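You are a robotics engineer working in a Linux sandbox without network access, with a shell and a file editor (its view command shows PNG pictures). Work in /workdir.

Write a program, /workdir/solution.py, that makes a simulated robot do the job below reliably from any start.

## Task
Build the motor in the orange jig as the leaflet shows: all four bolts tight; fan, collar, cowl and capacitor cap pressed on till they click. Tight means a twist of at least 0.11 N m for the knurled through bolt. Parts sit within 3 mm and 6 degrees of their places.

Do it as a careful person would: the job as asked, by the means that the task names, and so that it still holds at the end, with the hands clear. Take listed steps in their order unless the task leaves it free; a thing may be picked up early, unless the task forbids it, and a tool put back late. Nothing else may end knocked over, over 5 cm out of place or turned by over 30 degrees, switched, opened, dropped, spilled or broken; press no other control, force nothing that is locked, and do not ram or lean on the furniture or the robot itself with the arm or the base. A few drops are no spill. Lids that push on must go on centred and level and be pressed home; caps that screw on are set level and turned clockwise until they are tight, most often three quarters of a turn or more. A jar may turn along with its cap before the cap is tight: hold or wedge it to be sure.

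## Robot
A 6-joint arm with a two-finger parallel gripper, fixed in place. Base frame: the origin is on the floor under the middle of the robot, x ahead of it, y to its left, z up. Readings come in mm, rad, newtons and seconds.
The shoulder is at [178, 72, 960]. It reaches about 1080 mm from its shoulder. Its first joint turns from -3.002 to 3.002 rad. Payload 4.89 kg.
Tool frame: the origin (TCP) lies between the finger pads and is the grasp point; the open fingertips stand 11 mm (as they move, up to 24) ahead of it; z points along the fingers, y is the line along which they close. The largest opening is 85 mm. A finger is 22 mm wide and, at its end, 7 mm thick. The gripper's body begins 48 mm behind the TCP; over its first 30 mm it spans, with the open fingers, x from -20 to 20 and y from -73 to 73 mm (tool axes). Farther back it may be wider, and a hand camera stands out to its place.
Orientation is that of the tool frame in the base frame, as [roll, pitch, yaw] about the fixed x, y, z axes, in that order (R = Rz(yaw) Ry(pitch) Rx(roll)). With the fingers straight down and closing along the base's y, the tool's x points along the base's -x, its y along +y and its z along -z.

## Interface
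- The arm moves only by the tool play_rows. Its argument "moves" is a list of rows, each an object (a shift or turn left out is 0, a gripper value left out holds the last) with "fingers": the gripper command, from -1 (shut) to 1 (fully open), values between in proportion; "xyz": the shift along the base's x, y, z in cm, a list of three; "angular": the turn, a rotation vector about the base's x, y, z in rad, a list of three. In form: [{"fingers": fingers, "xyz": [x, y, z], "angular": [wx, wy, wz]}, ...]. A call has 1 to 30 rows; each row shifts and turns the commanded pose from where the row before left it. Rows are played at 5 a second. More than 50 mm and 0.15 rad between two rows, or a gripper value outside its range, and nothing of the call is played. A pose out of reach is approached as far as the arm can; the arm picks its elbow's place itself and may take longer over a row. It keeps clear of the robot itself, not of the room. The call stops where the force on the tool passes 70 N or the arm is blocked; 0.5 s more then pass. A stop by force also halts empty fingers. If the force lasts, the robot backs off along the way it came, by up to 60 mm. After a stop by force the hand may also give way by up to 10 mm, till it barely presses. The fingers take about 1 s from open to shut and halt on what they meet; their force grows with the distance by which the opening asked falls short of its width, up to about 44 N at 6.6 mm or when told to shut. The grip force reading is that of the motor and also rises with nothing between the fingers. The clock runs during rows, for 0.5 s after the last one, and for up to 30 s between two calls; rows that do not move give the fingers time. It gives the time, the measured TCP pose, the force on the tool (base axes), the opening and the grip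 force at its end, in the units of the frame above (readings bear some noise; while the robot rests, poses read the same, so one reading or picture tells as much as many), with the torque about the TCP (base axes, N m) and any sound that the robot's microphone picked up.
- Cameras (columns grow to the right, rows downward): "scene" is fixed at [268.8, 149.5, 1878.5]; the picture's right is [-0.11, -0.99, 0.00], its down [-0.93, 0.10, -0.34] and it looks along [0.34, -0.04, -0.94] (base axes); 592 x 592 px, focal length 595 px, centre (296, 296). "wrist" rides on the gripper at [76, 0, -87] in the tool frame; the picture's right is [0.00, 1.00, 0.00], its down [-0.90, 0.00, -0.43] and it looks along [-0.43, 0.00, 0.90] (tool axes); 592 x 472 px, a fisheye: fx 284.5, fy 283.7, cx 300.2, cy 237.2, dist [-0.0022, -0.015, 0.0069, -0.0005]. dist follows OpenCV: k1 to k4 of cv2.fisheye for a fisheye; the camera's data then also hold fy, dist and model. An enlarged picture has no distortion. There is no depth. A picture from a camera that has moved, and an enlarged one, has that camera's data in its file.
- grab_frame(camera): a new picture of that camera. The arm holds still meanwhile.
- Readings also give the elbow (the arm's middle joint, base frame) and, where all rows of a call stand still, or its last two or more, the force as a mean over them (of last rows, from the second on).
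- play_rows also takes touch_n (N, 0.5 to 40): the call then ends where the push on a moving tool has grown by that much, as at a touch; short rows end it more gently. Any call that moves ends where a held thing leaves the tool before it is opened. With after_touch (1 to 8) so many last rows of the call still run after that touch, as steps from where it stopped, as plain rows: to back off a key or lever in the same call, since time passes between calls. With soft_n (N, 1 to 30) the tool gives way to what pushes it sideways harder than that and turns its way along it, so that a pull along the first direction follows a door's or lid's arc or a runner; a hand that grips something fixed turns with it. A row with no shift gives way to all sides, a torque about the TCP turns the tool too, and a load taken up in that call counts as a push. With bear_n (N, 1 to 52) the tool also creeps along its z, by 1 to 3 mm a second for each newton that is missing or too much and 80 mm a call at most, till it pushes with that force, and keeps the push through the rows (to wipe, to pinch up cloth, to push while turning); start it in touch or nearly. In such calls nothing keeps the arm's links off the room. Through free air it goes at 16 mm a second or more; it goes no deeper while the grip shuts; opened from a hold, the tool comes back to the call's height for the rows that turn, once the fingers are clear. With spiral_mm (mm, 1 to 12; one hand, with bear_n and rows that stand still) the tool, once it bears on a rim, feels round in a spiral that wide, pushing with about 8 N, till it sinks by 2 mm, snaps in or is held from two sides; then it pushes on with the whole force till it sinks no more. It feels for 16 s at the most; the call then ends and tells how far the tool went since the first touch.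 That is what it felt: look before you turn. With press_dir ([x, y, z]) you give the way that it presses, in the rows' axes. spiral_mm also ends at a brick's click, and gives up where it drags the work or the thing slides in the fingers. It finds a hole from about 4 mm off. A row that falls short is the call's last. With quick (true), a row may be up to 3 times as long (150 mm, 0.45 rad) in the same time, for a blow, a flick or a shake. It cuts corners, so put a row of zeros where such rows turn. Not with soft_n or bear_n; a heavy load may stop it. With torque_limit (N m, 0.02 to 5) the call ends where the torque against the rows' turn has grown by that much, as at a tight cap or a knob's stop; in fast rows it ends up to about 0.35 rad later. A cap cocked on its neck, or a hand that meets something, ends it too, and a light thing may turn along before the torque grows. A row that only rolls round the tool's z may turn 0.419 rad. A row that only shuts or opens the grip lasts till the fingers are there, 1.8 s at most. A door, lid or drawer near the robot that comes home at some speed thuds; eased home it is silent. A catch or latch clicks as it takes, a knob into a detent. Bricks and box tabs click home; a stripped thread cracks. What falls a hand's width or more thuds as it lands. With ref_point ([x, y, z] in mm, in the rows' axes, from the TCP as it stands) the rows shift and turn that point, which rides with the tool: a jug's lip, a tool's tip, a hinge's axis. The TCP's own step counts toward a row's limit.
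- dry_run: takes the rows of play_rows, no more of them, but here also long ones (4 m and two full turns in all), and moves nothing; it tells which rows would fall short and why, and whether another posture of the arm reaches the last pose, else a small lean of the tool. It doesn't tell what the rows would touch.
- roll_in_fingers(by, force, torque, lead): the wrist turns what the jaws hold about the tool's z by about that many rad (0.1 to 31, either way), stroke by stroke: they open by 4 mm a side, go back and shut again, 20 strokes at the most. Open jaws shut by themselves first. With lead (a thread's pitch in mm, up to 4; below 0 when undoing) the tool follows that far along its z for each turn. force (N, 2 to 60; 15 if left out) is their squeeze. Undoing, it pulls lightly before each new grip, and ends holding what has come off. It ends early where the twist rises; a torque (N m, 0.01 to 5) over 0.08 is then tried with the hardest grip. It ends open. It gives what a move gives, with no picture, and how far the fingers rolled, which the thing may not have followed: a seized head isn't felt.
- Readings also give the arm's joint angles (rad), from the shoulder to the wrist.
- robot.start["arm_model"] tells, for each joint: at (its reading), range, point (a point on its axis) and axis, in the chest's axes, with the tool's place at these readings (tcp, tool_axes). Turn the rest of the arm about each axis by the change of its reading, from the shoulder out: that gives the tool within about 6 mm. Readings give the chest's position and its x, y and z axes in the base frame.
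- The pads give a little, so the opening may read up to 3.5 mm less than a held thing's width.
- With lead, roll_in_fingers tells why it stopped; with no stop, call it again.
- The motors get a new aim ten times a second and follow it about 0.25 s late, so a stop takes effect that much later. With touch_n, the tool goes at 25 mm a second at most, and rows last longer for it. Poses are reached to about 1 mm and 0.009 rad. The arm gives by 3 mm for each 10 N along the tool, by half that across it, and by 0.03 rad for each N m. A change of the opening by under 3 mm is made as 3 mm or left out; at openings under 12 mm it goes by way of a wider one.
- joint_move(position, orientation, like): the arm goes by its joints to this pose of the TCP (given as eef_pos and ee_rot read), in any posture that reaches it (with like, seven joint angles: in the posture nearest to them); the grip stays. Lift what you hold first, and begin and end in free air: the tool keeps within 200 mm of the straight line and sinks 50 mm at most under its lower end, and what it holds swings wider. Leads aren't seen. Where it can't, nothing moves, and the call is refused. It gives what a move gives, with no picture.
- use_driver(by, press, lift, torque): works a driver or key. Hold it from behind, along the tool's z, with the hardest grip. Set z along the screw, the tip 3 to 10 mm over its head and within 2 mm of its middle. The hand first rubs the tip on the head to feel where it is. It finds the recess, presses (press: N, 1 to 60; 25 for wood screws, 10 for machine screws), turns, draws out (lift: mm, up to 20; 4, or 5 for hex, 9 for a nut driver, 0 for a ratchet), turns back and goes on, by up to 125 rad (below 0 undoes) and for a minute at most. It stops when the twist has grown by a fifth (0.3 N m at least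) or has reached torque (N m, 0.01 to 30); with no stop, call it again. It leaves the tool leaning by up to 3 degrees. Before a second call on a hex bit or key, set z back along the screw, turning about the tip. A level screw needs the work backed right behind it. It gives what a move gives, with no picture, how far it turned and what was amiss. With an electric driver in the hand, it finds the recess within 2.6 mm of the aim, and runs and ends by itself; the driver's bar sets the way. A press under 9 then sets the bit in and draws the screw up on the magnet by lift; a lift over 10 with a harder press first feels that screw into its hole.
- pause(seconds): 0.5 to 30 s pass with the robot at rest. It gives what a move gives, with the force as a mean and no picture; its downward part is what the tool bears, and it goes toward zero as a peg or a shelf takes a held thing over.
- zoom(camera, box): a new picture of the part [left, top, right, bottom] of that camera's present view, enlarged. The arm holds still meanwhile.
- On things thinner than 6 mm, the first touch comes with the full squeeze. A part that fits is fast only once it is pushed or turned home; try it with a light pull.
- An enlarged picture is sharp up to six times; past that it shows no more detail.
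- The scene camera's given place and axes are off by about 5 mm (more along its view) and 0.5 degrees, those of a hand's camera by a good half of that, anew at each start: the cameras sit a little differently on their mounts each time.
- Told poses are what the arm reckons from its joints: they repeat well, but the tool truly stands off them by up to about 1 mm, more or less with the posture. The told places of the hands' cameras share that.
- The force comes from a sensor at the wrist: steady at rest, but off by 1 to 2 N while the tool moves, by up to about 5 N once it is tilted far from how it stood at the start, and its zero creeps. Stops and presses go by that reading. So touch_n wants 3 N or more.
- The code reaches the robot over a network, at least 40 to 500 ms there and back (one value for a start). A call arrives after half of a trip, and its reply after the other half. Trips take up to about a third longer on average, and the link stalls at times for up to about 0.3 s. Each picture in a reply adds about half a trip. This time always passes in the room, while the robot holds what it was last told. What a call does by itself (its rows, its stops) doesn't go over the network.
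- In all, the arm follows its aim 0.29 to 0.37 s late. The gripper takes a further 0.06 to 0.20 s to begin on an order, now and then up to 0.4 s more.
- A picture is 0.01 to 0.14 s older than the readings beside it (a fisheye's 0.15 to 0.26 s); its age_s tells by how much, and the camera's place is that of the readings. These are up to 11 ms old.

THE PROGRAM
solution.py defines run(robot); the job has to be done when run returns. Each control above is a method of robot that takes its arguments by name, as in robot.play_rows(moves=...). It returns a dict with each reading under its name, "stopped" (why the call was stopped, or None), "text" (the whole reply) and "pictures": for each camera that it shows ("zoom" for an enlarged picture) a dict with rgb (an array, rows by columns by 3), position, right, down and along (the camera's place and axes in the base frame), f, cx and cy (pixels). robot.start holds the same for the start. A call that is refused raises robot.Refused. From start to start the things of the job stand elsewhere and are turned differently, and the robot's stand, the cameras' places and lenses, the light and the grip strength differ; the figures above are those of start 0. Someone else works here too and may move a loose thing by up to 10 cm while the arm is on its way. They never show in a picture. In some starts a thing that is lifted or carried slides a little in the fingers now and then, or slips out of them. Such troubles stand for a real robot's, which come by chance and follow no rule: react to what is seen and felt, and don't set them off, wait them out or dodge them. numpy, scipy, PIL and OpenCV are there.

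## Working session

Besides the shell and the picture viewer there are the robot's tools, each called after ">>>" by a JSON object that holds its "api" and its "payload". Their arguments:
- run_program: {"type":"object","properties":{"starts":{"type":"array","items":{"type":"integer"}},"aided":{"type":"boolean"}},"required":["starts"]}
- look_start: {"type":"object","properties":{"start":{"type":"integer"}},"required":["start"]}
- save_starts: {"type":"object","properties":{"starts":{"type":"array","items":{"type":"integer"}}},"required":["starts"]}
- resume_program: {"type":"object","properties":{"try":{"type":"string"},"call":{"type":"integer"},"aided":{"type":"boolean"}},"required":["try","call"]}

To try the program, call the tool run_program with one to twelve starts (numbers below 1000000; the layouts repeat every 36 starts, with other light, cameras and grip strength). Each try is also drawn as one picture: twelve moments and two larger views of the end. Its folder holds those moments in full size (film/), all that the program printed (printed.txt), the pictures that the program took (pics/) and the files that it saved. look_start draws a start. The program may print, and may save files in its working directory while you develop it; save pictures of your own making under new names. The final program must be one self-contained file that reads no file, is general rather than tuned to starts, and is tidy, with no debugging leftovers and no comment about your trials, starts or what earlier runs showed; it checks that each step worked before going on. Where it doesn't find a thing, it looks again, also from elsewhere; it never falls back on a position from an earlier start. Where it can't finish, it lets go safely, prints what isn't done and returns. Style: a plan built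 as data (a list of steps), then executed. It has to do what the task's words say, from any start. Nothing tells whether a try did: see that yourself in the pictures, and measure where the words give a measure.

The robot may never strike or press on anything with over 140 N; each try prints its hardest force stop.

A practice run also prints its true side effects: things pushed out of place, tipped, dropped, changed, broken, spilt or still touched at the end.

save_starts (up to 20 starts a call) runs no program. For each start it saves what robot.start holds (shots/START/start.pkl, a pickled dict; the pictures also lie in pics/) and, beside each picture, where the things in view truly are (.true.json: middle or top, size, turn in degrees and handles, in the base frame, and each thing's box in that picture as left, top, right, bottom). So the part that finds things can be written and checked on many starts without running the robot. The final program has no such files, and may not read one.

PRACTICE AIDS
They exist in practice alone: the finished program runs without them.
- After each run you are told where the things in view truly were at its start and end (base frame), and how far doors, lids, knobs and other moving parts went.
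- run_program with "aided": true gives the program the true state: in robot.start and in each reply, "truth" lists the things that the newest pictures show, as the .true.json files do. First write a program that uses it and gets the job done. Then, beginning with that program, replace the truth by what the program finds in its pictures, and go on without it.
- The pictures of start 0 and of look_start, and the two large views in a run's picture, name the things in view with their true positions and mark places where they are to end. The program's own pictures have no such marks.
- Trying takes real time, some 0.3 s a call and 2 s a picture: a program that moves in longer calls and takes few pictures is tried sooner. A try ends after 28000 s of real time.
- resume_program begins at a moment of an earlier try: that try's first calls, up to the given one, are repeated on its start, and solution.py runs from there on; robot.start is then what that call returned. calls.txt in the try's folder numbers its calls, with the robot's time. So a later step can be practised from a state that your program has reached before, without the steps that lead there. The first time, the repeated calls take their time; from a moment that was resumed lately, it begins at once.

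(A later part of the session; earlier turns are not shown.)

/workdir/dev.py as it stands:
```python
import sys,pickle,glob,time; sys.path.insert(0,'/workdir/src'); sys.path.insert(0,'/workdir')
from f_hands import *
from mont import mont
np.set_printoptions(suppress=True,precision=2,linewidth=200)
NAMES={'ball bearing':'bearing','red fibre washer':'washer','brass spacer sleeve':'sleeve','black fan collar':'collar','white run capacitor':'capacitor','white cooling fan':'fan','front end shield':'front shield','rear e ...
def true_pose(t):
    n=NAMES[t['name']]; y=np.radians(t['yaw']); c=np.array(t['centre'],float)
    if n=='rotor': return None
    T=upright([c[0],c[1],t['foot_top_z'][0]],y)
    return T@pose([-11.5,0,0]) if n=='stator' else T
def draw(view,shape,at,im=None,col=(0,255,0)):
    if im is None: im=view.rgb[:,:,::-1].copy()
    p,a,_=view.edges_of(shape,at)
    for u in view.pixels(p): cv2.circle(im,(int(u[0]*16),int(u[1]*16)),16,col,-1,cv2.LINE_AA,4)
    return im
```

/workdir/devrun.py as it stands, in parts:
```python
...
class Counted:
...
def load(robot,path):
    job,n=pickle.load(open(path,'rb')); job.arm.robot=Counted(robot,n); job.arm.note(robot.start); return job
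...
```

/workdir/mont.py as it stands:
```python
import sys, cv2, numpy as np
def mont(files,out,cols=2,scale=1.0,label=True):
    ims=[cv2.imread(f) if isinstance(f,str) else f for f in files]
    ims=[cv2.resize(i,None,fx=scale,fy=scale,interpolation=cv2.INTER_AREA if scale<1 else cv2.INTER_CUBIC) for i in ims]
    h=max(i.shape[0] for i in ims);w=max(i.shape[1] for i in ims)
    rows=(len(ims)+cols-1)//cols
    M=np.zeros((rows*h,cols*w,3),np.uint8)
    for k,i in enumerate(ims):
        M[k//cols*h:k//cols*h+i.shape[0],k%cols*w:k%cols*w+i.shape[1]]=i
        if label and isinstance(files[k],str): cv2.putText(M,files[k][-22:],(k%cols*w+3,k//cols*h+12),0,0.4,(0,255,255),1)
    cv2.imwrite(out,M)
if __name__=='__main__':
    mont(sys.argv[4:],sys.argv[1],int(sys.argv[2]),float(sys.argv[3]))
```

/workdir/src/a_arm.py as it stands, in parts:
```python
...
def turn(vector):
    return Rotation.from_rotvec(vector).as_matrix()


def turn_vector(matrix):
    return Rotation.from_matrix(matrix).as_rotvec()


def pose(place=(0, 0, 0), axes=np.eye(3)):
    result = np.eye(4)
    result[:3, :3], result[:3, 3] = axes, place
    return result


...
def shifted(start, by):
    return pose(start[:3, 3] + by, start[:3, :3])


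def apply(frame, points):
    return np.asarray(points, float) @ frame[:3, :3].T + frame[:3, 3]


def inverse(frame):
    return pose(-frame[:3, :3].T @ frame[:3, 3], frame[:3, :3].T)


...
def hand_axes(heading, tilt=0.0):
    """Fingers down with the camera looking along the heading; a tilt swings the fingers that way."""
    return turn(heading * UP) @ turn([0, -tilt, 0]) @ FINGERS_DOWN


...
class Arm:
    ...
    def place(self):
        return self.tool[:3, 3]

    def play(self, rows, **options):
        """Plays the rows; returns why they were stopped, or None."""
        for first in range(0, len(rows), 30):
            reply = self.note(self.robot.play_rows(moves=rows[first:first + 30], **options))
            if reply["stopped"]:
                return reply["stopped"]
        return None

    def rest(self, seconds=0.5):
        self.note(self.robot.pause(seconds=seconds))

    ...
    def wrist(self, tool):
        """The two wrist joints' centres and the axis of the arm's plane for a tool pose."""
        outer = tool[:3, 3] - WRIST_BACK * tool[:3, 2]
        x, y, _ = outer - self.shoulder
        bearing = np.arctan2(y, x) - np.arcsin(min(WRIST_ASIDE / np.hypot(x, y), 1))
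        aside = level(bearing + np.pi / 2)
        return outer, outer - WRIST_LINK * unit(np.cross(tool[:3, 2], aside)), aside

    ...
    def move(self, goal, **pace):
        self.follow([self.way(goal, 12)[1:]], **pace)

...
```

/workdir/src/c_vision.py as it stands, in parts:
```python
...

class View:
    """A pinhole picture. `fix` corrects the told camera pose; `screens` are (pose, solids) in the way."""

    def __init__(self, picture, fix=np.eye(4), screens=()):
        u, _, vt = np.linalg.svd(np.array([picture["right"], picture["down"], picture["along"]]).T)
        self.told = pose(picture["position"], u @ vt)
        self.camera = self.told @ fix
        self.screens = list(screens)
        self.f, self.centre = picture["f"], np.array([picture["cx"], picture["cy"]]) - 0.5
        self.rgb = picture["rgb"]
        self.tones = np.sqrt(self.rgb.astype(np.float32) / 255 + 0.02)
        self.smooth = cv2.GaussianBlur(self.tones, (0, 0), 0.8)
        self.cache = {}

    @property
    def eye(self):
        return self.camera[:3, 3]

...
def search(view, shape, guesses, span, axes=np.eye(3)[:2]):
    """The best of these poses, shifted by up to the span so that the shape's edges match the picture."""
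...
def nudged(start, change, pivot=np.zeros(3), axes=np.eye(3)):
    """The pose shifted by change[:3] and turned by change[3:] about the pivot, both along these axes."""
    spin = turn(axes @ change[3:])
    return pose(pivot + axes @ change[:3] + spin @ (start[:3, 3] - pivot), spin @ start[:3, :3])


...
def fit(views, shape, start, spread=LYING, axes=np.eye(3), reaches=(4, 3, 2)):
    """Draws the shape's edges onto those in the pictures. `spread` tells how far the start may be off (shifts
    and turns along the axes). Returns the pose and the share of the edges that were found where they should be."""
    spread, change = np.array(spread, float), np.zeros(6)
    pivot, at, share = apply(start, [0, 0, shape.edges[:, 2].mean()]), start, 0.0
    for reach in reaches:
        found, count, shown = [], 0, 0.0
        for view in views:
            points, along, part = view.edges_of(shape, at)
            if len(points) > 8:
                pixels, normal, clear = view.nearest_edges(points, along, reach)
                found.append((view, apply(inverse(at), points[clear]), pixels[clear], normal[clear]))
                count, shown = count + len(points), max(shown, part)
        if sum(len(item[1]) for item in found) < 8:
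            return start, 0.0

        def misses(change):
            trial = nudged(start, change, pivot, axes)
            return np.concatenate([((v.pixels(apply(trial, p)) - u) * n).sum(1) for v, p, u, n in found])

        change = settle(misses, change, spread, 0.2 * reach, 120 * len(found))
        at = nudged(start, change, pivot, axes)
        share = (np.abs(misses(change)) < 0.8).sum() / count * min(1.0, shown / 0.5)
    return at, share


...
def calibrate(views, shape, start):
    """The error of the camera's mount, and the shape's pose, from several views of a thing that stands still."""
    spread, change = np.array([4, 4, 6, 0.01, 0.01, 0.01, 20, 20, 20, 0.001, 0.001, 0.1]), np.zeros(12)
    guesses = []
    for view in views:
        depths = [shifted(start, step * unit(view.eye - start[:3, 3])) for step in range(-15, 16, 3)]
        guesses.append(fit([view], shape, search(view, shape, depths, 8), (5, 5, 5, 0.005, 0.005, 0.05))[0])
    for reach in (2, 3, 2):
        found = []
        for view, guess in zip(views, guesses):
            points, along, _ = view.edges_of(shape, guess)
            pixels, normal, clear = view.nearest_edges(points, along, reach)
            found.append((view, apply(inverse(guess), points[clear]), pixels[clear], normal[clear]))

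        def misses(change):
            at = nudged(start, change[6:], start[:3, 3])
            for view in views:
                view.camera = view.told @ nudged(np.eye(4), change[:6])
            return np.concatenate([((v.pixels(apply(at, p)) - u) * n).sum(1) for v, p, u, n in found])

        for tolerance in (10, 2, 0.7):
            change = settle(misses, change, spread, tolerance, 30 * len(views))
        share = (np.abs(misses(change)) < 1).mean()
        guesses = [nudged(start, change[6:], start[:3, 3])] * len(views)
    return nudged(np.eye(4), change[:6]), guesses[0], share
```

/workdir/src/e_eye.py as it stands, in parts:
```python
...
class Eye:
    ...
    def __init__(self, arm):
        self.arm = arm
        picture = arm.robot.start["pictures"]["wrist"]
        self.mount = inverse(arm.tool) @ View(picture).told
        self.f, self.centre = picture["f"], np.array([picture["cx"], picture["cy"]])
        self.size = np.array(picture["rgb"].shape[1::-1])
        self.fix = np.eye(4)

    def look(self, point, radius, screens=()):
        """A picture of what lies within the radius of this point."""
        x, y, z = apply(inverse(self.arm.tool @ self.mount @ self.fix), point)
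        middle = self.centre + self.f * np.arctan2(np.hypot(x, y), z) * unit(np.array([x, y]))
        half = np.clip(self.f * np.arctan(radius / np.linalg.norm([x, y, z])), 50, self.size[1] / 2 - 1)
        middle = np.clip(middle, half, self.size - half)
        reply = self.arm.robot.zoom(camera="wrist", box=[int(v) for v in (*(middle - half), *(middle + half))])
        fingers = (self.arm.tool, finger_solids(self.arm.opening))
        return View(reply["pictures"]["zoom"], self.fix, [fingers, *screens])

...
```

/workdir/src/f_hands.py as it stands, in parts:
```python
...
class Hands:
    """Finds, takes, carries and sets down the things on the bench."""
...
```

View /tmp/a.png

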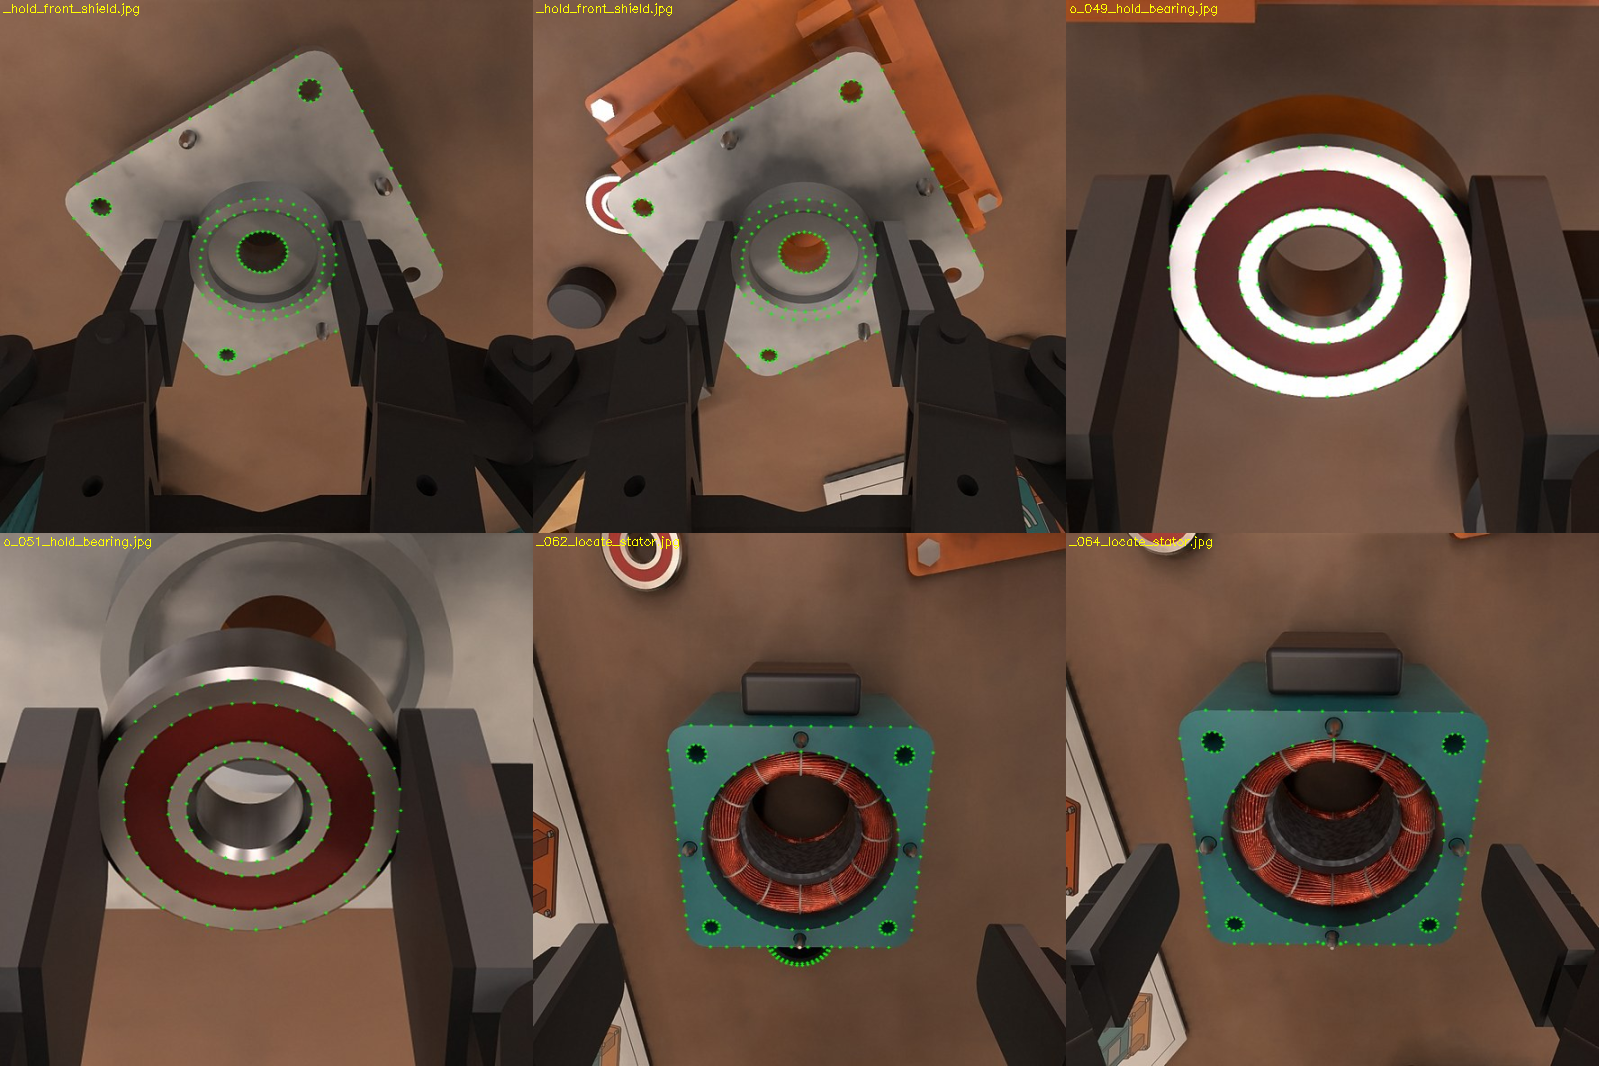

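```bash
cd /workdir; cat runs/009_start0/pics/033_zoom.json; echo; sed -n 15,64p runs/009_start0/calls.txt | tr '\n' ';'; python3 - <<'E'
from dev import *
import json
for s in (2,6,13):
    D=pickle.load(open(f'data/s{s}.pkl','rb'))
    m=inverse(pose(D['start']['eef_pos'],Rotation.from_euler('xyz',D['start']['ee_rot']).as_matrix()))@View(D['start']['pictures']['wrist']).told
    print(m[:3,3])
    E=np.array([np.r_[(inverse(z['tool'])@View(z).told)[:3,3]-m[:3,3],np.degrees(turn_vector(m[:3,:3].T@(inverse(z['tool'])@View(z).told)[:3,:3]))] for z in D['log']])
    print(E[:16] if s==2 else E.std(0))
E
```

```text
{"position": [487.9, 201.8, 886.3], "right": [-0.455, 0.8905, 0.0009], "down": [0.8036, 0.4102, 0.4311], "along": [0.3835, 0.1969, -0.9023], "f": 496.2, "cx": 296.4, "cy": 189.5, "age_s": 0.17}
15 32.7 s play_rows;16 32.9 s zoom;17 34.4 s play_rows;18 34.5 s zoom;19 35.8 s play_rows;20 36.8 s play_rows;21 37.9 s play_rows;22 39.0 s play_rows;23 40.2 s play_rows;24 42.1 s play_rows;25 43.6 s play_rows;26 43.6 s zoom;27 47.3 s play_rows;28 47.4 s zoom;29 48.8 s play_rows;30 49.9 s play_rows;31 50.9 s play_rows;32 52.0 s play_rows;33 53.1 s play_rows;34 55.2 s play_rows;35 56.2 s play_rows;36 57.9 s play_rows;37 57.9 s zoom;38 62.2 s play_rows;39 62.3 s zoom;40 63.8 s play_rows;41 63.9 s zoom;42 65.1 s play_rows;43 66.2 s play_rows;44 67.2 s play_rows;45 68.3 s play_rows;46 69.6 s play_rows;47 70.8 s play_rows;48 72.1 s play_rows;49 72.1 s zoom;50 76.6 s play_rows;51 76.7 s zoom;52 78.2 s play_rows;53 79.2 s play_rows;54 80.3 s play_rows;55 81.3 s play_rows;56 82.4 s play_rows;57 84.0 s play_rows;58 85.1 s play_rows;59 86.8 s play_rows;60 86.8 s zoom;61 90.7 s play_rows;62 90.8 s zoom;63 92.2 s play_rows;64 92.3 s zoom;[ 77.7   -0.28 -88.1 ]
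[[-0.11  0.98  0.07  0.01  0.02  0.14]
 [-0.03  0.87  0.05  0.01  0.09  0.12]
 [ 0.01  0.65 -0.    0.02  0.16  0.18]
 [-0.5   1.12 -0.08  0.08  0.06  0.1 ]
 [-0.06  1.14  0.3   0.01  0.18  0.18]
 [ 0.4   1.05  0.36 -0.07  0.06  0.1 ]
 [-0.76  0.87 -0.06  0.01  0.17  0.07]
 [-0.46  0.82  0.06  0.1   0.11  0.15]
 [ 0.01  1.17  0.31 -0.06  0.01  0.05]
 [-1.9   1.61 -0.05 -0.06  0.15  0.2 ]
 [-0.61 -1.22 -0.08 -0.08 -0.02  0.06]
 [-0.66  1.12 -0.11  0.07  0.03  0.2 ]
 [ 0.54  0.82  0.91  0.02  0.09  0.05]
 [-0.32  1.02 -0.03  0.    0.08  0.07]
 [-2.19  1.59  0.15  0.07  0.17  0.19]
 [-1.16  1.2   0.11  0.03  0.2   0.19]]
[ 77.     0.62 -87.8 ]
[0.47 0.3  0.26 0.06 0.05 0.04]
[ 75.     0.31 -88.  ]
[0.46 0.36 0.15 0.05 0.05 0.04]
```

```bash
cd /workdir; cp solution.py x1.py; cat > solution.py <<'E'
import sys; sys.path.insert(0,'/workdir')
from devrun import *
def run(robot):
    robot=Counted(robot); h=Hands(robot); a=h.arm; e=h.eye
    def cam():
        v=View(robot.zoom(camera='wrist',box=[250,200,350,300])['pictures']['zoom']); return (v.told@inverse(e.mount))[:3,3]
    for G in (pose([620,70,900],hand_axes(0)),pose([600,20,860],hand_axes(1.0)),pose([700,-120,900],hand_axes(-1.0))):
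        a.move(G); print('goal',G[:3,3],'read',a.place,'cam',cam(),a.reply['clock'])
        for k in range(4):
            a.rest(0.5); print('   pause',a.place,cam(),a.reply['clock'],a.reply['joint angles'])
        for k in range(3):
            a.play([row()]); print('   zero ',a.place,cam(),a.reply['clock'],a.reply['joint angles'])
    for d in [(0,.3,0)]*8+[(.3,0,0)]*8:
        a.play([row(d),row()]); p=a.place.copy(); a.rest(0.5); print(d,p,a.place,a.reply['joint angles'])
E
```

```text
(no output)
```

>>> {"api": "run_program", "payload": {"starts": [0]}}

```text
start 0: the program ran to its end; ended at 66 s after 80 calls; force stops 0; side effects: none; picture: runs/010_start0/film.png
truly, at the start (base frame, mm): front end shield middle [555.0, 239.0, 749.0], turned -123.0 degrees; ball bearing middle [782.0, 107.0, 744.0], turned 163.0 degrees; teal motor stator middle [742.0, 222.0, 777.0], turned 80.0 degrees; motor rotor middle [881.0, -272.0, 760.0], turned -8.0 degrees; brass spacer sleeve middle [782.0, -226.0, 749.0], turned -174.0 degrees; ball bearing middle [599.0, -10.0, 744.0], turned 15.0 degrees; red fibre washer middle [521.0, -300.0, 755.0], turned -75.0 degrees; rear end shield middle [556.0, 500.0, 750.0], turned -27.0 degrees; white run capacitor middle [635.0, -345.0, 767.0], turned -75.0 degrees; knurled through bolt middle [710.0, -146.0, 790.0], turned -90.0 degrees; knurled through bolt middle [710.0, -178.0, 790.0], turned -90.0 degrees; knurled through bolt middle [710.0, -210.0, 790.0], turned -90.0 degrees; knurled through bolt middle [710.0, -242.0, 790.0], turned -90.0 degrees; white cooling fan middle [556.0, -172.0, 751.0], turned 92.0 degrees; black fan collar middle [702.0, -5.0, 744.0], turned 35.0 degrees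; teal fan cowl middle [712.0, 501.0, 769.0], turned -25.0 degrees
truly, at the end (base frame, mm): front end shield middle [555.0, 239.0, 749.0], turned -123.0 degrees; ball bearing middle [782.0, 107.0, 744.0], turned 163.0 degrees; teal motor stator middle [742.0, 222.0, 777.0], turned 80.0 degrees; motor rotor middle [881.0, -272.0, 760.0], turned -8.0 degrees; brass spacer sleeve middle [782.0, -226.0, 749.0], turned -174.0 degrees; ball bearing middle [599.0, -10.0, 744.0], turned 15.0 degrees; red fibre washer middle [521.0, -300.0, 755.0], turned -75.0 degrees; rear end shield middle [556.0, 500.0, 750.0], turned -27.0 degrees; white run capacitor middle [635.0, -345.0, 767.0], turned -75.0 degrees; knurled through bolt middle [710.0, -146.0, 790.0], turned -90.0 degrees; knurled through bolt middle [710.0, -178.0, 790.0], turned -90.0 degrees; knurled through bolt middle [710.0, -210.0, 790.0], turned -90.0 degrees; knurled through bolt middle [710.0, -242.0, 790.0], turned -90.0 degrees; white cooling fan middle [556.0, -172.0, 751.0], turned 92.0 degrees; black fan collar middle [702.0, -5.0, 744.0], turned 35.0 degrees; teal fan cowl middle [712.0, 501.0, 769.0], turned -25.0 degrees
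4.5
   pause [ 700.7 -119.9  899.1] [ 701.77 -120.15  899.11] 25.6 [-0.391, 0.483, 0.0, 1.607, 2.093, 1.573, 0.602]
   pause [ 700.7 -119.8  899.1] [ 701.77 -120.15  899.01] 26.8 [-0.391, 0.483, 0.0, 1.607, 2.093, 1.573, 0.602]
   pause [ 700.7 -119.8  899.1] [ 701.77 -120.15  899.01] 28.0 [-0.391, 0.483, 0.0, 1.607, 2.093, 1.573, 0.602]
   pause [ 700.7 -119.8  899.1] [ 701.77 -120.15  899.11] 29.1 [-0.391, 0.483, 0.0, 1.607, 2.093, 1.573, 0.602]
   zero  [ 700.7 -119.9  899.1] [ 701.77 -120.15  899.01] 30.1 [-0.391, 0.483, 0.0, 1.607, 2.093, 1.573, 0.602]
   zero  [ 700.7 -119.9  899.1] [ 701.77 -120.15  899.01] 31.0 [-0.391, 0.483, 0.0, 1.607, 2.093, 1.573, 0.602]
   zero  [ 700.7 -119.8  899.1] [ 701.77 -120.15  899.01] 32.0 [-0.391, 0.483, 0.0, 1.607, 2.093, 1.573, 0.602]
(0, 0.3, 0) [ 700.7 -119.8  899.1] [ 700.7 -119.9  899.1] [-0.391, 0.483, 0.0, 1.607, 2.093, 1.573, 0.602]
(0, 0.3, 0) [ 700.7 -119.9  899.1] [ 700.7 -119.8  899.1] [-0.391, 0.483, 0.0, 1.607, 2.093, 1.573, 0.602]
(0, 0.3, 0) [ 700.8 -118.7  899. ] [ 700.8 -118.8  898.9] [-0.391, 0.483, 0.0, 1.607, 2.093, 1.573, 0.604]
(0, 0.3, 0) [ 700.8 -118.8  898.9] [ 700.8 -118.8  898.9] [-0.391, 0.483, 0.0, 1.607, 2.093, 1.573, 0.604]
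(0, 0.3, 0) [ 700.8 -118.8  898.9] [ 700.8 -118.8  898.9] [-0.391, 0.483, 0.0, 1.607, 2.093, 1.573, 0.604]
(0, 0.3, 0) [ 700.8 -118.8  898.9] [ 700.8 -118.8  898.9] [-0.391, 0.483, 0.0, 1.607, 2.093, 1.573, 0.604]
(0, 0.3, 0) [ 701.  -118.   899.3] [ 701.  -118.   899.3] [-0.389, 0.483, 0.0, 1.607, 2.093, 1.573, 0.606]
(0, 0.3, 0) [ 701.  -118.   899.3] [ 701.  -118.   899.3] [-0.389, 0.483, 0.0, 1.607, 2.093, 1.573, 0.606]
(0.3, 0, 0) [ 701.  -118.   899.3] [ 701.  -118.   899.3] [-0.389, 0.483, 0.0, 1.607, 2.093, 1.573, 0.606]
(0.3, 0, 0) [ 701.  -118.   899.3] [ 701.  -118.   899.3] [-0.389, 0.483, 0.0, 1.607, 2.093, 1.573, 0.606]
(0.3, 0, 0) [ 701.8 -118.   899. ] [ 701.8 -118.   899.1] [-0.387, 0.485, 0.0, 1.606, 2.091, 1.573, 0.606]
(0.3, 0, 0) [ 701.8 -118.   899.1] [ 701.8 -118.   899.1] [-0.387, 0.485, 0.0, 1.606, 2.091, 1.573, 0.606]
(0.3, 0, 0) [ 701.8 -118.   899.1] [ 701.8 -118.   899.1] [-0.387, 0.485, 0.0, 1.606, 2.091, 1.573, 0.606]
(0.3, 0, 0) [ 701.8 -118.   899.1] [ 701.8 -118.   899.1] [-0.387, 0.485, 0.0, 1.606, 2.091, 1.573, 0.606]
(0.3, 0, 0) [ 702.9 -118.1  899.1] [ 702.9 -118.1  899.2] [-0.387, 0.487, 0.0, 1.602, 2.089, 1.573, 0.606]
(0.3, 0, 0) [ 702.9 -118.1  899.2] [ 702.9 -118.1  899.2] [-0.387, 0.487, 0.0, 1.602, 2.089, 1.573, 0.606]
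```

```bash
cd /workdir; cat runs/010_start0/printed.txt | head -14
```

```text
goal [620.  70. 900.] read [620.1  70.5 899.5] cam [620.26  70.31 899.27] 3.1
   pause [620.1  70.1 899.7] [620.31  69.95 899.41] 4.2 [-0.115, 0.302, 0.0, 1.876, 2.18, 1.571, -0.115]
   pause [620.1  70.1 899.7] [620.31  69.95 899.41] 5.4 [-0.115, 0.304, 0.0, 1.876, 2.18, 1.571, -0.115]
   pause [620.1  70.1 899.7] [620.31  69.95 899.41] 6.5 [-0.115, 0.304, 0.0, 1.876, 2.18, 1.571, -0.115]
   pause [620.1  70.1 899.7] [620.31  69.95 899.41] 7.7 [-0.115, 0.304, 0.0, 1.876, 2.18, 1.571, -0.115]
   zero  [620.1  70.1 899.7] [620.31  69.95 899.41] 8.7 [-0.115, 0.304, 0.0, 1.876, 2.18, 1.571, -0.115]
   zero  [620.1  70.1 899.7] [620.31  69.95 899.41] 9.6 [-0.115, 0.304, 0.0, 1.876, 2.18, 1.571, -0.115]
   zero  [620.1  70.1 899.7] [620.31  69.95 899.41] 10.5 [-0.115, 0.304, 0.0, 1.876, 2.18, 1.571, -0.115]
goal [600.  20. 860.] read [600.   19.5 860.3] cam [599.34  18.83 859.84] 13.1
   pause [600.   19.6 860.3] [599.39  18.8  859.84] 14.2 [-0.213, 0.316, 0.0, 1.984, 2.299, 1.574, -1.211]
   pause [600.   19.6 860.3] [599.38  18.8  859.83] 15.4 [-0.213, 0.316, 0.0, 1.984, 2.299, 1.574, -1.211]
   pause [600.   19.6 860.3] [599.38  18.8  859.83] 16.6 [-0.213, 0.316, 0.0, 1.984, 2.299, 1.574, -1.211]
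   pause [600.   19.6 860.3] [599.38  18.8  859.83] 17.7 [-0.213, 0.316, 0.0, 1.984, 2.299, 1.574, -1.211]
   zero  [600.   19.6 860.3] [599.38  18.8  859.83] 18.6 [-0.213, 0.316, 0.0, 1.984, 2.299, 1.574, -1.211]
```

```bash
cd /workdir; python3 - <<'E'
from dev import *
for s in (2,6,13,17):
    D=pickle.load(open(f'data/s{s}.pkl','rb')); L=D['log']
    A=[];b=[]
    for z in L:
        A.append(np.c_[z['tool'][:3,:3],np.eye(3)]); b.append(np.array(z['position'])-z['tool'][:3,3])
    A=np.vstack(A); b=np.concatenate(b); x=np.linalg.lstsq(A,b,rcond=None)[0]; r=(b-A@x).reshape(-1,3)
    print(s,x,r.std(0))
    if s==2:
        for z,rr in zip(L,r): print(z['tag'][:8],z['tool'][:3,3],rr+x[3:],np.degrees(turn_vector(View(z).told[:3,:3]@(z['tool'][:3,:3]@np.array([[0,1,0],[-0.9029,0,-0.43],[-0.43,0,0.9029]]).T).T)),z['q'])
E
```

```text
2 [ 76.3   -0.01 -86.26  -1.39  -0.34   1.71] [0.23 0.19 0.17]
survey [ 640.5  174.3 1044.9] [-1.41 -0.42  1.77] [-0.06  0.01  0.04] [0.068, 0.257, 0.0, 1.531, 1.787, 1.567, -0.721]
survey [ 795.4  329.8 1043.9] [-1.4  -0.53  1.79] [-0.02  0.06  0.09] [0.257, 0.796, 0.0, 0.702, 1.499, 1.578, -0.531]
survey [ 609.2  516.9 1044.8] [-1.27 -0.72  1.84] [0.04 0.13 0.06] [0.576, 0.63, 0.0, 0.983, 1.614, 1.573, -0.209]
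survey [ 453.   360.8 1043.9] [-1.24 -0.03  1.92] [-0.09  0.08  0.09] [0.489, 0.086, 0.0, 1.737, 1.824, 1.571, -0.297]
survey [ 262.   552.6 1045.5] [-1.57 -0.32  1.54] [0.06 0.13 0.07] [0.991, 0.216, 0.0, 1.581, 1.796, 1.573, 0.206]
survey [ 418.2  708.6 1043.9] [-1.83 -0.71  1.49] [ 0.01 -0.02  0.09] [0.934, 0.754, 0.0, 0.775, 1.529, 1.571, 0.148]
survey [ 186.4  852.  1037.7] [-1.13 -0.28  1.75] [0.   0.07 0.18] [1.293, 0.86, 0.0, 0.658, 1.693, 1.663, 0.504]
survey [  75.3  740.3 1044.4] [-1.06 -0.29  1.78] [-0.06  0.14  0.07] [1.368, 0.588, 0.0, 1.054, 1.649, 1.573, 0.579]
calib [423.7 522.8 920.7] [-1.63 -0.35  1.54] [-0.04 -0.06  0.12] [0.75, 0.429, 0.0, 1.628, 2.056, 1.571, -0.031]
calib [423.8 522.9 920.7] [-1.35 -0.49  1.89] [-0.06  0.11  0.04] [0.752, 0.428, 0.0, 1.63, 2.059, 1.573, -1.531]
calib [423.4 522.7 920.6] [-1.57 -0.6   1.93] [-0.1   0.03  0.1 ] [0.754, 0.428, 0.0, 1.63, 2.058, 1.578, 1.466]
calib [374.3 473.7 905.8] [-1.68 -0.48  1.43] [-0.07  0.09  0.  ] [0.737, 0.229, 0.0, 2.19, 2.871, 1.548, -0.047]
calib [472.1 571.6 904.4] [-1.33 -0.54  1.69] [0.01 0.09 0.14] [0.761, 0.864, 0.0, 0.887, 1.297, 1.588, -0.024]
calib [486.3 585.8 932. ] [-1.3  -0.23  1.87] [-0.03  0.03  0.13] [0.756, 0.609, 0.0, 1.312, 1.925, 1.571, -0.028]
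calib [437.6 460.8 908.2] [-1.31 -0.21  1.87] [-0.13  0.07  0.1 ] [0.499, 0.291, 0.0, 1.963, 2.377, 1.19, -1.26]
teal fan [199.7 905.1 930.6] [-1.03 -0.37  1.65] [-0.04  0.15  0.1 ] [1.265, 1.052, 0.0, 0.574, 1.82, 1.55, -0.091]
rear end [239.2 725.9 898.1] [-1.31 -0.41  1.75] [-0.09  0.05  0.08] [1.148, 0.693, 0.0, 1.264, 1.96, 1.571, -0.103]
front en [192.4 545.8 896.4] [-1.56 -0.24  1.69] [-0.11  0.09  0.08] [1.093, 0.302, 0.0, 1.887, 2.187, 1.571, -0.141]
teal mot [364.7 631.9 950.6] [-1.73 -0.26  1.26] [ 0.01 -0.03  0.07] [0.93, 0.545, 0.0, 1.365, 1.906, 1.573, -0.117]
black fa [497.1 641.5 886.8] [-1.61 -0.18  1.73] [-0.04  0.01  0.11] [0.799, 0.768, 0.0, 1.161, 1.937, 1.569, -0.113]
brass sp [304.3 373.6 897.2] [-1.04 -0.07  2.01] [-0.12  0.22  0.14] [0.686, 0.049, 0.0, 2.197, 2.241, 1.569, -0.199]
white ru [436.1 329.2 933.3] [-1.61 -0.11  1.69] [-0.04  0.02  0.11] [0.449, 0.115, 0.0, 2.011, 2.124, 1.571, -0.202]
ball bea [525.7 394.8 886.6] [-1.48 -0.38  1.79] [0.05 0.02 0.06] [0.483, 0.415, 0.0, 1.751, 2.166, 1.573, -0.159]
knurled  [658.1 408.1 975.3] [-1.6  -0.21  1.57] [-0.08  0.04  0.07] [0.414, 0.576, 0.0, 1.25, 1.829, 1.571, -0.14]
ball bea [777.9 487.7 887. ] [-1.31 -0.44  1.44] [-0.09  0.15  0.2 ] [0.442, 1.047, 0.0, 0.634, 1.681, 1.573, -0.119]
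red fibr [528.6 225.7 893.8] [-0.82 -0.12  1.74] [-0.06  0.1   0.08] [0.187, 0.218, 0.0, 2.009, 2.227, 1.569, -0.216]
white co [611.8 306.6 899.7] [-1.35 -0.49  1.64] [0.05 0.1  0.12] [0.295, 0.442, 0.0, 1.672, 2.114, 1.574, -0.164]
motor ro [750.2 182.  921.5] [-1.46  0.08  1.92] [-0.07  0.06  0.06] [0.068, 0.597, 0.0, 1.36, 1.951, 1.567, -0.175]
6 [ 76.3    0.05 -86.56  -0.9    0.48   1.22] [0.16 0.15 0.21]
13 [ 76.22  -0.06 -86.81   1.18   0.06   1.05] [0.16 0.19 0.13]
17 [ 76.32  -0.23 -86.95   0.67   0.76   0.6 ] [0.24 0.21 0.22]
```

```bash
cd /workdir; cat > t4.py <<'E'
from dev import *
M=pose([76.3,0,-86.8],np.array([[0,1,0],[-0.9029,0,-0.43],[-0.43,0,0.9029]]).T); u,_,vt=np.linalg.svd(M[:3,:3]); M[:3,:3]=u@vt
for s in (2,3,6,9,11,13,16,17):
  D=pickle.load(open(f'data/s{s}.pkl','rb'))
  for mode in ('told','tool','mixed'):
    def mk(z,fix=np.eye(4)):
        v=View(z)
        if mode=='tool': v.told=z['tool']@M
        if mode=='mixed': v.told[:3,3]=z['tool'][:3,3]+v.told[:3,:3]@M[:3,:3].T@M[:3,3]
        v.camera=v.told@fix; return v
    V=[mk(z) for z in D['log'] if z['tag']=='calib']
    fix,J,q=calibrate(V,SHAPES['jig'],D['J'])
    dev=np.array([fit([v],SHAPES['jig'],J,(5,5,.2,.001,.001,.1))[0][:3,3]-J[:3,3] for v in V])
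    out=[]
    for t in D['truth']:
        T=true_pose(t)
        zs=[z for z in D['log'] if z['tag']==t['name'] and np.linalg.norm(z['P'][:2]-np.array(t['centre'][:2]))<1]
        if T is None or not zs or 'stator' in t['name']: continue
        v=mk(zs[0],fix); sh=SHAPES[NAMES[t['name']]]; T=shifted(T,[0,0,J[2,3]-740])
        at,qq=fit([v],sh,search(v,sh,[T],4),(5,5,3,.002,.002,.2)); out.append(np.r_[at[:3,3]-T[:3,3],qq])
    out=np.array(out)
    print(s,mode.ljust(5),fix[:3,3],np.degrees(turn_vector(fix[:3,:3])),'Jz %.2f q %.2f'%(J[2,3]-740,q),'dev %.2f'%np.sqrt((dev[:,:2]**2).mean()),'| parts',np.median(out,0),out.std(0)[:3])
E
python3 t4.py
```

```text
2 told  [-1.39  1.9   2.31] [ 0.05  0.08 -0.28] Jz 1.20 q 0.95 dev 0.10 | parts [-1.46 -0.49 -0.27  0.85] [0.35 0.32 0.52]
2 tool  [-1.37  1.83  2.43] [-0.    0.1  -0.31] Jz 0.16 q 0.96 dev 0.10 | parts [ 0.35  0.04 -0.27  0.85] [0.45 0.31 0.26]
2 mixed [-1.31  1.48  2.56] [-0.03  0.07 -0.22] Jz -0.10 q 0.96 dev 0.13 | parts [-0.04 -0.24 -0.24  0.87] [0.4  0.33 0.3 ]
3 told  [1.01 1.06 1.17] [ 0.38  0.22 -0.31] Jz 1.39 q 0.90 dev 0.16 | parts [ 0.17 -0.91  0.08  0.75] [0.38 0.43 0.25]
3 tool  [0.85 0.88 1.2 ] [ 0.38  0.26 -0.32] Jz 0.37 q 0.89 dev 0.17 | parts [ 0.42  0.21 -0.16  0.75] [0.41 0.52 0.29]
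3 mixed [0.87 0.94 1.42] [ 0.42  0.26 -0.28] Jz 0.04 q 0.90 dev 0.16 | parts [ 0.55  0.07 -0.14  0.73] [0.42 0.55 0.33]
6 told  [-0.11 -0.52 -0.42] [-0.22  0.06 -0.08] Jz 0.44 q 0.95 dev 0.11 | parts [-1.58  0.65 -0.1   0.93] [0.26 0.27 0.56]
6 tool  [-0.14 -0.18 -0.61] [-0.21  0.02  0.08] Jz -0.06 q 0.98 dev 0.09 | parts [-0.06  0.05 -0.21  0.94] [0.33 0.34 0.27]
6 mixed [-0.05 -0.35 -0.41] [-0.19  0.03  0.02] Jz -0.46 q 0.96 dev 0.11 | parts [-0.48 -0.02 -0.07  0.93] [0.3  0.26 0.56]
9 told  [ 0.06 -2.04  0.87] [ 0.2  -0.21  0.04] Jz 1.11 q 0.92 dev 0.14 | parts [-0.94 -1.06 -0.18  0.97] [0.4  0.27 0.43]
9 tool  [ 0.14 -2.31  0.6 ] [ 0.14 -0.16 -0.1 ] Jz 0.53 q 0.96 dev 0.14 | parts [-0.54 -0.25 -0.09  0.97] [0.4  0.36 0.33]
9 mixed [ 0.3  -2.36  0.74] [ 0.18 -0.2  -0.03] Jz 0.23 q 0.98 dev 0.11 | parts [-0.39 -0.33 -0.14  0.97] [0.3  0.31 0.32]
11 told  [-0.07 -0.79 -0.75] [ 0.02 -0.33 -0.18] Jz 0.14 q 0.95 dev 0.13 | parts [ 0.01 -0.32 -0.14  0.86] [0.39 0.37 0.54]
11 tool  [-0.21 -0.3  -0.99] [ 0.09 -0.29 -0.16] Jz -0.58 q 0.97 dev 0.10 | parts [-0.53  0.29 -0.15  0.85] [0.37 0.28 0.52]
11 mixed [-0.03 -0.24 -0.99] [ 0.1  -0.35 -0.02] Jz -0.63 q 0.96 dev 0.11 | parts [-0.61  0.3  -0.07  0.86] [0.37 0.33 0.59]
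13 told  [ 0.65  2.08 -0.23] [ 0.27  0.23 -0.23] Jz 2.84 q 0.80 dev 0.21 | parts [1.45 0.26 0.14 0.85] [0.38 0.31 0.46]
13 tool  [1.   1.71 0.26] [ 0.18  0.06 -0.01] Jz 1.45 q 0.90 dev 0.16 | parts [0.34 0.06 0.13 0.87] [0.54 0.42 0.98]
13 mixed [0.5  2.05 0.27] [ 0.28  0.2  -0.22] Jz 1.36 q 0.87 dev 0.20 | parts [0.42 0.06 0.13 0.86] [0.46 0.38 0.74]
16 told  [ 2.29 -0.19 -0.46] [0.19 0.04 0.12] Jz 0.36 q 0.91 dev 0.18 | parts [ 0.48 -0.64  0.25  0.93] [0.55 0.46 0.75]
16 tool  [ 2.27 -0.73  0.08] [ 0.14  0.15 -0.09] Jz -0.91 q 0.97 dev 0.12 | parts [-0.7  -0.54  0.11  0.94] [0.47 0.4  0.55]
16 mixed [ 2.55 -0.62  0.01] [0.15 0.04 0.09] Jz -0.82 q 0.96 dev 0.15 | parts [-0.75 -0.69  0.05  0.94] [0.55 0.42 0.72]
17 told  [ 0.46 -1.66  6.38] [ 0.18 -0.2  -0.06] Jz 0.66 q 0.96 dev 0.14 | parts [ 0.7   0.63 -0.04  0.92] [0.4  0.31 0.38]
17 tool  [ 0.26 -1.62  6.19] [ 0.17 -0.2  -0.06] Jz 0.26 q 0.97 dev 0.13 | parts [-0.18  0.08 -0.09  0.92] [0.49 0.31 0.52]
17 mixed [-0.13 -1.55  6.38] [ 0.2  -0.11 -0.05] Jz -0.06 q 0.91 dev 0.17 | parts [-0.18 -0.11 -0.05  0.93] [0.48 0.31 0.48]
```

```bash
cd /workdir
python3 - <<'E'
p='/workdir/src/c_vision.py'; s=open(p).read()
s=s.replace('''    """A pinhole picture. `fix` corrects the told camera pose; `screens` are (pose, solids) in the way."""

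    def __init__(self, picture, fix=np.eye(4), screens=()):
        u, _, vt = np.linalg.svd(np.array([picture["right"], picture["down"], picture["along"]]).T)
        self.told = pose(picture["position"], u @ vt)
        self.camera = self.told @ fix
        self.screens = list(screens)
''','''    """A pinhole picture from a camera at this pose. `screens` are (pose, solids) of things in the way."""

    def __init__(self, picture, camera, screens=()):
        self.camera, self.screens = camera, list(screens)
''')
s=s.replace('''class View:''','''def told_pose(picture):
    u, _, vt = np.linalg.svd(np.array([picture["right"], picture["down"], picture["along"]]).T)
    return pose(picture["position"], u @ vt)


class View:''')
s=s.replace('''    guesses = []
    for view in views:
        depths''','''    guesses, believed = [], [view.camera for view in views]
    for view in views:
        depths''')
s=s.replace('''            for view in views:
                view.camera = view.told @ nudged(np.eye(4), change[:6])''','''            for view, camera in zip(views, believed):
                view.camera = camera @ nudged(np.eye(4), change[:6])''')
open(p,'w').write(s)
p='/workdir/src/e_eye.py'; s=open(p).read()
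s=s.replace("inverse(arm.tool) @ View(picture).told","inverse(arm.tool) @ told_pose(picture)").replace("        self.fix = np.eye(4)\n","")
s=s.replace('''        x, y, z = apply(inverse(self.arm.tool @ self.mount @ self.fix), point)''','''        camera = self.arm.tool @ self.mount
        x, y, z = apply(inverse(camera), point)''').replace('''View(reply["pictures"]["zoom"], self.fix, [''','''View(reply["pictures"]["zoom"], camera, [''')
open(p,'w').write(s)
E
cat > solution.py <<'E'
import sys; sys.path.insert(0,'/workdir')
from devrun import *
def run(robot):
    robot=Counted(robot); h=Hands(robot); a=h.arm; e=h.eye
    G=pose([620,70,860],hand_axes(0.3)); a.move(G); a.rest(); print(a.place,a.reply['ee_rot'])
    def show(tag,aim):
        print(tag,'err',a.place-aim[:3,3],'rot',1000*turn_vector(a.tool[:3,:3]@aim[:3,:3].T),(np.array(a.reply['joint angles'])/0.001534).round().astype(int))
    aim=G.copy(); show('0',aim)
    for name,d in (('tiltY',[0,.2,0]),('tiltX',[.2,0,0])):
        for sg in [1]*6+[-1]*6:
            miss=sg*np.array(d); lever=aim[:3,3]-a.wrist(aim)[1]; spin=np.cross(miss,UP)/-lever[2]; sh=np.cross(spin,lever)
            a.play([row(sh,spin),row()]); aim=pose(aim[:3,3]+sh,turn(spin)@aim[:3,:3]); show(name+str(sg),aim)
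    for k in range(12):
        a.play([row([0,0,-1.7]),row()]); aim=shifted(aim,[0,0,-1.7]); show('down',aim)
E
```

```text
(no output)
```

>>> {"api": "run_program", "payload": {"starts": [0]}}

```text
start 0: the program ran to its end; ended at 42 s after 38 calls; force stops 0; side effects: none; picture: runs/011_start0/film.png
truly, at the start (base frame, mm): front end shield middle [555.0, 239.0, 749.0], turned -123.0 degrees; ball bearing middle [782.0, 107.0, 744.0], turned 163.0 degrees; teal motor stator middle [742.0, 222.0, 777.0], turned 80.0 degrees; motor rotor middle [881.0, -272.0, 760.0], turned -8.0 degrees; brass spacer sleeve middle [782.0, -226.0, 749.0], turned -174.0 degrees; ball bearing middle [599.0, -10.0, 744.0], turned 15.0 degrees; red fibre washer middle [521.0, -300.0, 755.0], turned -75.0 degrees; rear end shield middle [556.0, 500.0, 750.0], turned -27.0 degrees; white run capacitor middle [635.0, -345.0, 767.0], turned -75.0 degrees; knurled through bolt middle [710.0, -146.0, 790.0], turned -90.0 degrees; knurled through bolt middle [710.0, -178.0, 790.0], turned -90.0 degrees; knurled through bolt middle [710.0, -210.0, 790.0], turned -90.0 degrees; knurled through bolt middle [710.0, -242.0, 790.0], turned -90.0 degrees; white cooling fan middle [556.0, -172.0, 751.0], turned 92.0 degrees; black fan collar middle [702.0, -5.0, 744.0], turned 35.0 degrees; teal fan cowl middle [712.0, 501.0, 769.0], turned -25.0 degrees
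truly, at the end (base frame, mm): front end shield middle [555.0, 239.0, 749.0], turned -123.0 degrees; ball bearing middle [782.0, 107.0, 744.0], turned 163.0 degrees; teal motor stator middle [742.0, 222.0, 777.0], turned 80.0 degrees; motor rotor middle [881.0, -272.0, 760.0], turned -8.0 degrees; brass spacer sleeve middle [782.0, -226.0, 749.0], turned -174.0 degrees; ball bearing middle [599.0, -10.0, 744.0], turned 15.0 degrees; red fibre washer middle [521.0, -300.0, 755.0], turned -75.0 degrees; rear end shield middle [556.0, 500.0, 750.0], turned -27.0 degrees; white run capacitor middle [635.0, -345.0, 767.0], turned -75.0 degrees; knurled through bolt middle [710.0, -146.0, 790.0], turned -90.0 degrees; knurled through bolt middle [710.0, -178.0, 790.0], turned -90.0 degrees; knurled through bolt middle [710.0, -210.0, 790.0], turned -90.0 degrees; knurled through bolt middle [710.0, -242.0, 790.0], turned -90.0 degrees; white cooling fan middle [556.0, -172.0, 751.0], turned 92.0 degrees; black fan collar middle [702.0, -5.0, 744.0], turned 35.0 degrees; teal fan cowl middle [712.0, 501.0, 769.0], turned -25.0 degrees
7 1024 -270]
tiltY-1 err [0.3  0.2  0.43] rot [-1.32 -1.74  0.59] [ -74  237    0 1249 1487 1024 -270]
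tiltY-1 err [ 0.3  -0.6   0.62] rot [-0.5  -1.74  0.59] [ -75  237    0 1250 1488 1024 -271]
tiltY-1 err [ 0.4  -0.4   0.51] rot [ 0.33 -1.74  0.59] [ -75  237    0 1250 1488 1024 -271]
tiltY-1 err [ 0.3 -0.2  0.5] rot [ 1.16 -1.74  0.59] [ -75  237    0 1250 1488 1024 -271]
tiltX1 err [ 0.2  -0.2   0.42] rot [ 1.16 -0.91  0.59] [ -75  237    0 1250 1488 1024 -271]
tiltX1 err [-0.1  -0.2   0.34] rot [ 1.16 -0.08  0.59] [ -75  237    0 1250 1488 1024 -271]
tiltX1 err [-0.2  -0.2   0.25] rot [1.16 0.74 0.59] [ -75  237    0 1250 1488 1024 -271]
tiltX1 err [-0.4  -0.2   0.17] rot [1.16 1.57 0.6 ] [ -75  237    0 1250 1488 1024 -271]
tiltX1 err [-0.7  -0.2   0.09] rot [1.16 2.4  0.6 ] [ -75  237    0 1250 1488 1024 -271]
tiltX1 err [ 0.3 -0.2 -0.2] rot [1.16 3.23 0.6 ] [ -75  238    0 1248 1487 1024 -271]
tiltX-1 err [ 0.6  -0.2  -0.01] rot [1.16 2.4  0.6 ] [ -75  238    0 1248 1487 1024 -271]
tiltX-1 err [ 0.8  -0.2   0.07] rot [1.16 1.57 0.6 ] [ -75  238    0 1248 1487 1024 -271]
tiltX-1 err [ 0.1  -0.1   0.25] rot [1.16 0.74 0.59] [ -75  235    0 1250 1487 1024 -271]
tiltX-1 err [ 0.3  -0.1   0.34] rot [ 1.16 -0.08  0.59] [ -75  237    0 1250 1487 1024 -271]
tiltX-1 err [ 0.5  -0.1   0.42] rot [ 1.16 -0.91  0.59] [ -75  237    0 1250 1487 1024 -271]
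tiltX-1 err [ 0.7 -0.1  0.5] rot [ 1.16 -1.74  0.59] [ -75  237    0 1250 1487 1024 -271]
down err [0.6 0.1 0.1] rot [ 1.16 -1.74  0.59] [ -75  238    0 1252 1490 1024 -271]
down err [ 0.6 -0.2  0.9] rot [ 1.16 -1.74  0.59] [ -75  239    0 1252 1493 1024 -271]
down err [ 0.6 -0.2  0.4] rot [ 1.16 -1.74  0.59] [ -75  241    0 1253 1496 1024 -271]
down err [ 0.6 -0.1  0.2] rot [ 1.16 -1.74  0.59] [ -75  244    0 1254 1499 1024 -271]
down err [0.4 0.  0.9] rot [ 1.16 -1.74  0.59] [ -75  244    0 1255 1501 1024 -271]
down err [-0.5  0.   0.4] rot [ 1.16 -1.74  0.59] [ -75  246    0 1257 1505 1024 -271]
down err [-0.2  0.1 -0.1] rot [ 1.16 -1.74  0.59] [ -75  248    0 1258 1508 1024 -271]
down err [-0.2  0.4  0.6] rot [ 1.16 -1.74  0.59] [ -75  249    0 1259 1510 1024 -271]
down err [-0.3  0.2  0.3] rot [ 1.16 -1.74  0.59] [ -75  252    0 1261 1513 1024 -271]
down err [-0.4  0.1  0. ] rot [ 1.16 -1.74  0.59] [ -75  254    0 1261 1517 1024 -271]
down err [-0.3  0.   0.9] rot [ 1.16 -1.74  0.59] [ -75  255    0 1262 1519 1024 -271]
down err [-0.3  0.4  0.4] rot [ 1.16 -1.74  0.59] [ -75  257    0 1263 1522 1024 -271]
```

```bash
cd /workdir; cat runs/011_start0/printed.txt | head -24
```

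```text
[619.4  70.  860.5] [3.141, 0.002, -2.841]
0 err [-0.6  0.   0.5] rot [ 1.16 -1.74  0.59] [ -75  235    0 1252 1488 1024 -271]
tiltY1 err [-0.6  -0.2   0.51] rot [ 0.33 -1.74  0.59] [ -75  235    0 1252 1488 1024 -271]
tiltY1 err [-0.6  -0.4   0.52] rot [-0.5  -1.74  0.59] [ -75  235    0 1252 1488 1024 -271]
tiltY1 err [-0.6  -0.6   0.52] rot [-1.32 -1.74  0.59] [ -75  235    0 1252 1488 1024 -271]
tiltY1 err [ 0.3  -0.    0.43] rot [-2.15 -1.74  0.59] [ -74  237    0 1249 1487 1024 -270]
tiltY1 err [ 0.4  -0.2   0.44] rot [-2.97 -1.74  0.59] [ -74  237    0 1249 1487 1024 -270]
tiltY1 err [ 0.3  -0.4   0.45] rot [-3.8  -1.74  0.59] [ -74  237    0 1249 1487 1024 -270]
tiltY-1 err [ 0.3  -0.2   0.44] rot [-2.97 -1.74  0.59] [ -74  237    0 1249 1487 1024 -270]
tiltY-1 err [ 0.3  -0.    0.43] rot [-2.15 -1.74  0.59] [ -74  237    0 1249 1487 1024 -270]
tiltY-1 err [0.3  0.2  0.43] rot [-1.32 -1.74  0.59] [ -74  237    0 1249 1487 1024 -270]
tiltY-1 err [ 0.3  -0.6   0.62] rot [-0.5  -1.74  0.59] [ -75  237    0 1250 1488 1024 -271]
tiltY-1 err [ 0.4  -0.4   0.51] rot [ 0.33 -1.74  0.59] [ -75  237    0 1250 1488 1024 -271]
tiltY-1 err [ 0.3 -0.2  0.5] rot [ 1.16 -1.74  0.59] [ -75  237    0 1250 1488 1024 -271]
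tiltX1 err [ 0.2  -0.2   0.42] rot [ 1.16 -0.91  0.59] [ -75  237    0 1250 1488 1024 -271]
tiltX1 err [-0.1  -0.2   0.34] rot [ 1.16 -0.08  0.59] [ -75  237    0 1250 1488 1024 -271]
tiltX1 err [-0.2  -0.2   0.25] rot [1.16 0.74 0.59] [ -75  237    0 1250 1488 1024 -271]
tiltX1 err [-0.4  -0.2   0.17] rot [1.16 1.57 0.6 ] [ -75  237    0 1250 1488 1024 -271]
tiltX1 err [-0.7  -0.2   0.09] rot [1.16 2.4  0.6 ] [ -75  237    0 1250 1488 1024 -271]
tiltX1 err [ 0.3 -0.2 -0.2] rot [1.16 3.23 0.6 ] [ -75  238    0 1248 1487 1024 -271]
tiltX-1 err [ 0.6  -0.2  -0.01] rot [1.16 2.4  0.6 ] [ -75  238    0 1248 1487 1024 -271]
tiltX-1 err [ 0.8  -0.2   0.07] rot [1.16 1.57 0.6 ] [ -75  238    0 1248 1487 1024 -271]
tiltX-1 err [ 0.1  -0.1   0.25] rot [1.16 0.74 0.59] [ -75  235    0 1250 1487 1024 -271]
tiltX-1 err [ 0.3  -0.1   0.34] rot [ 1.16 -0.08  0.59] [ -75  237    0 1250 1487 1024 -271]
```

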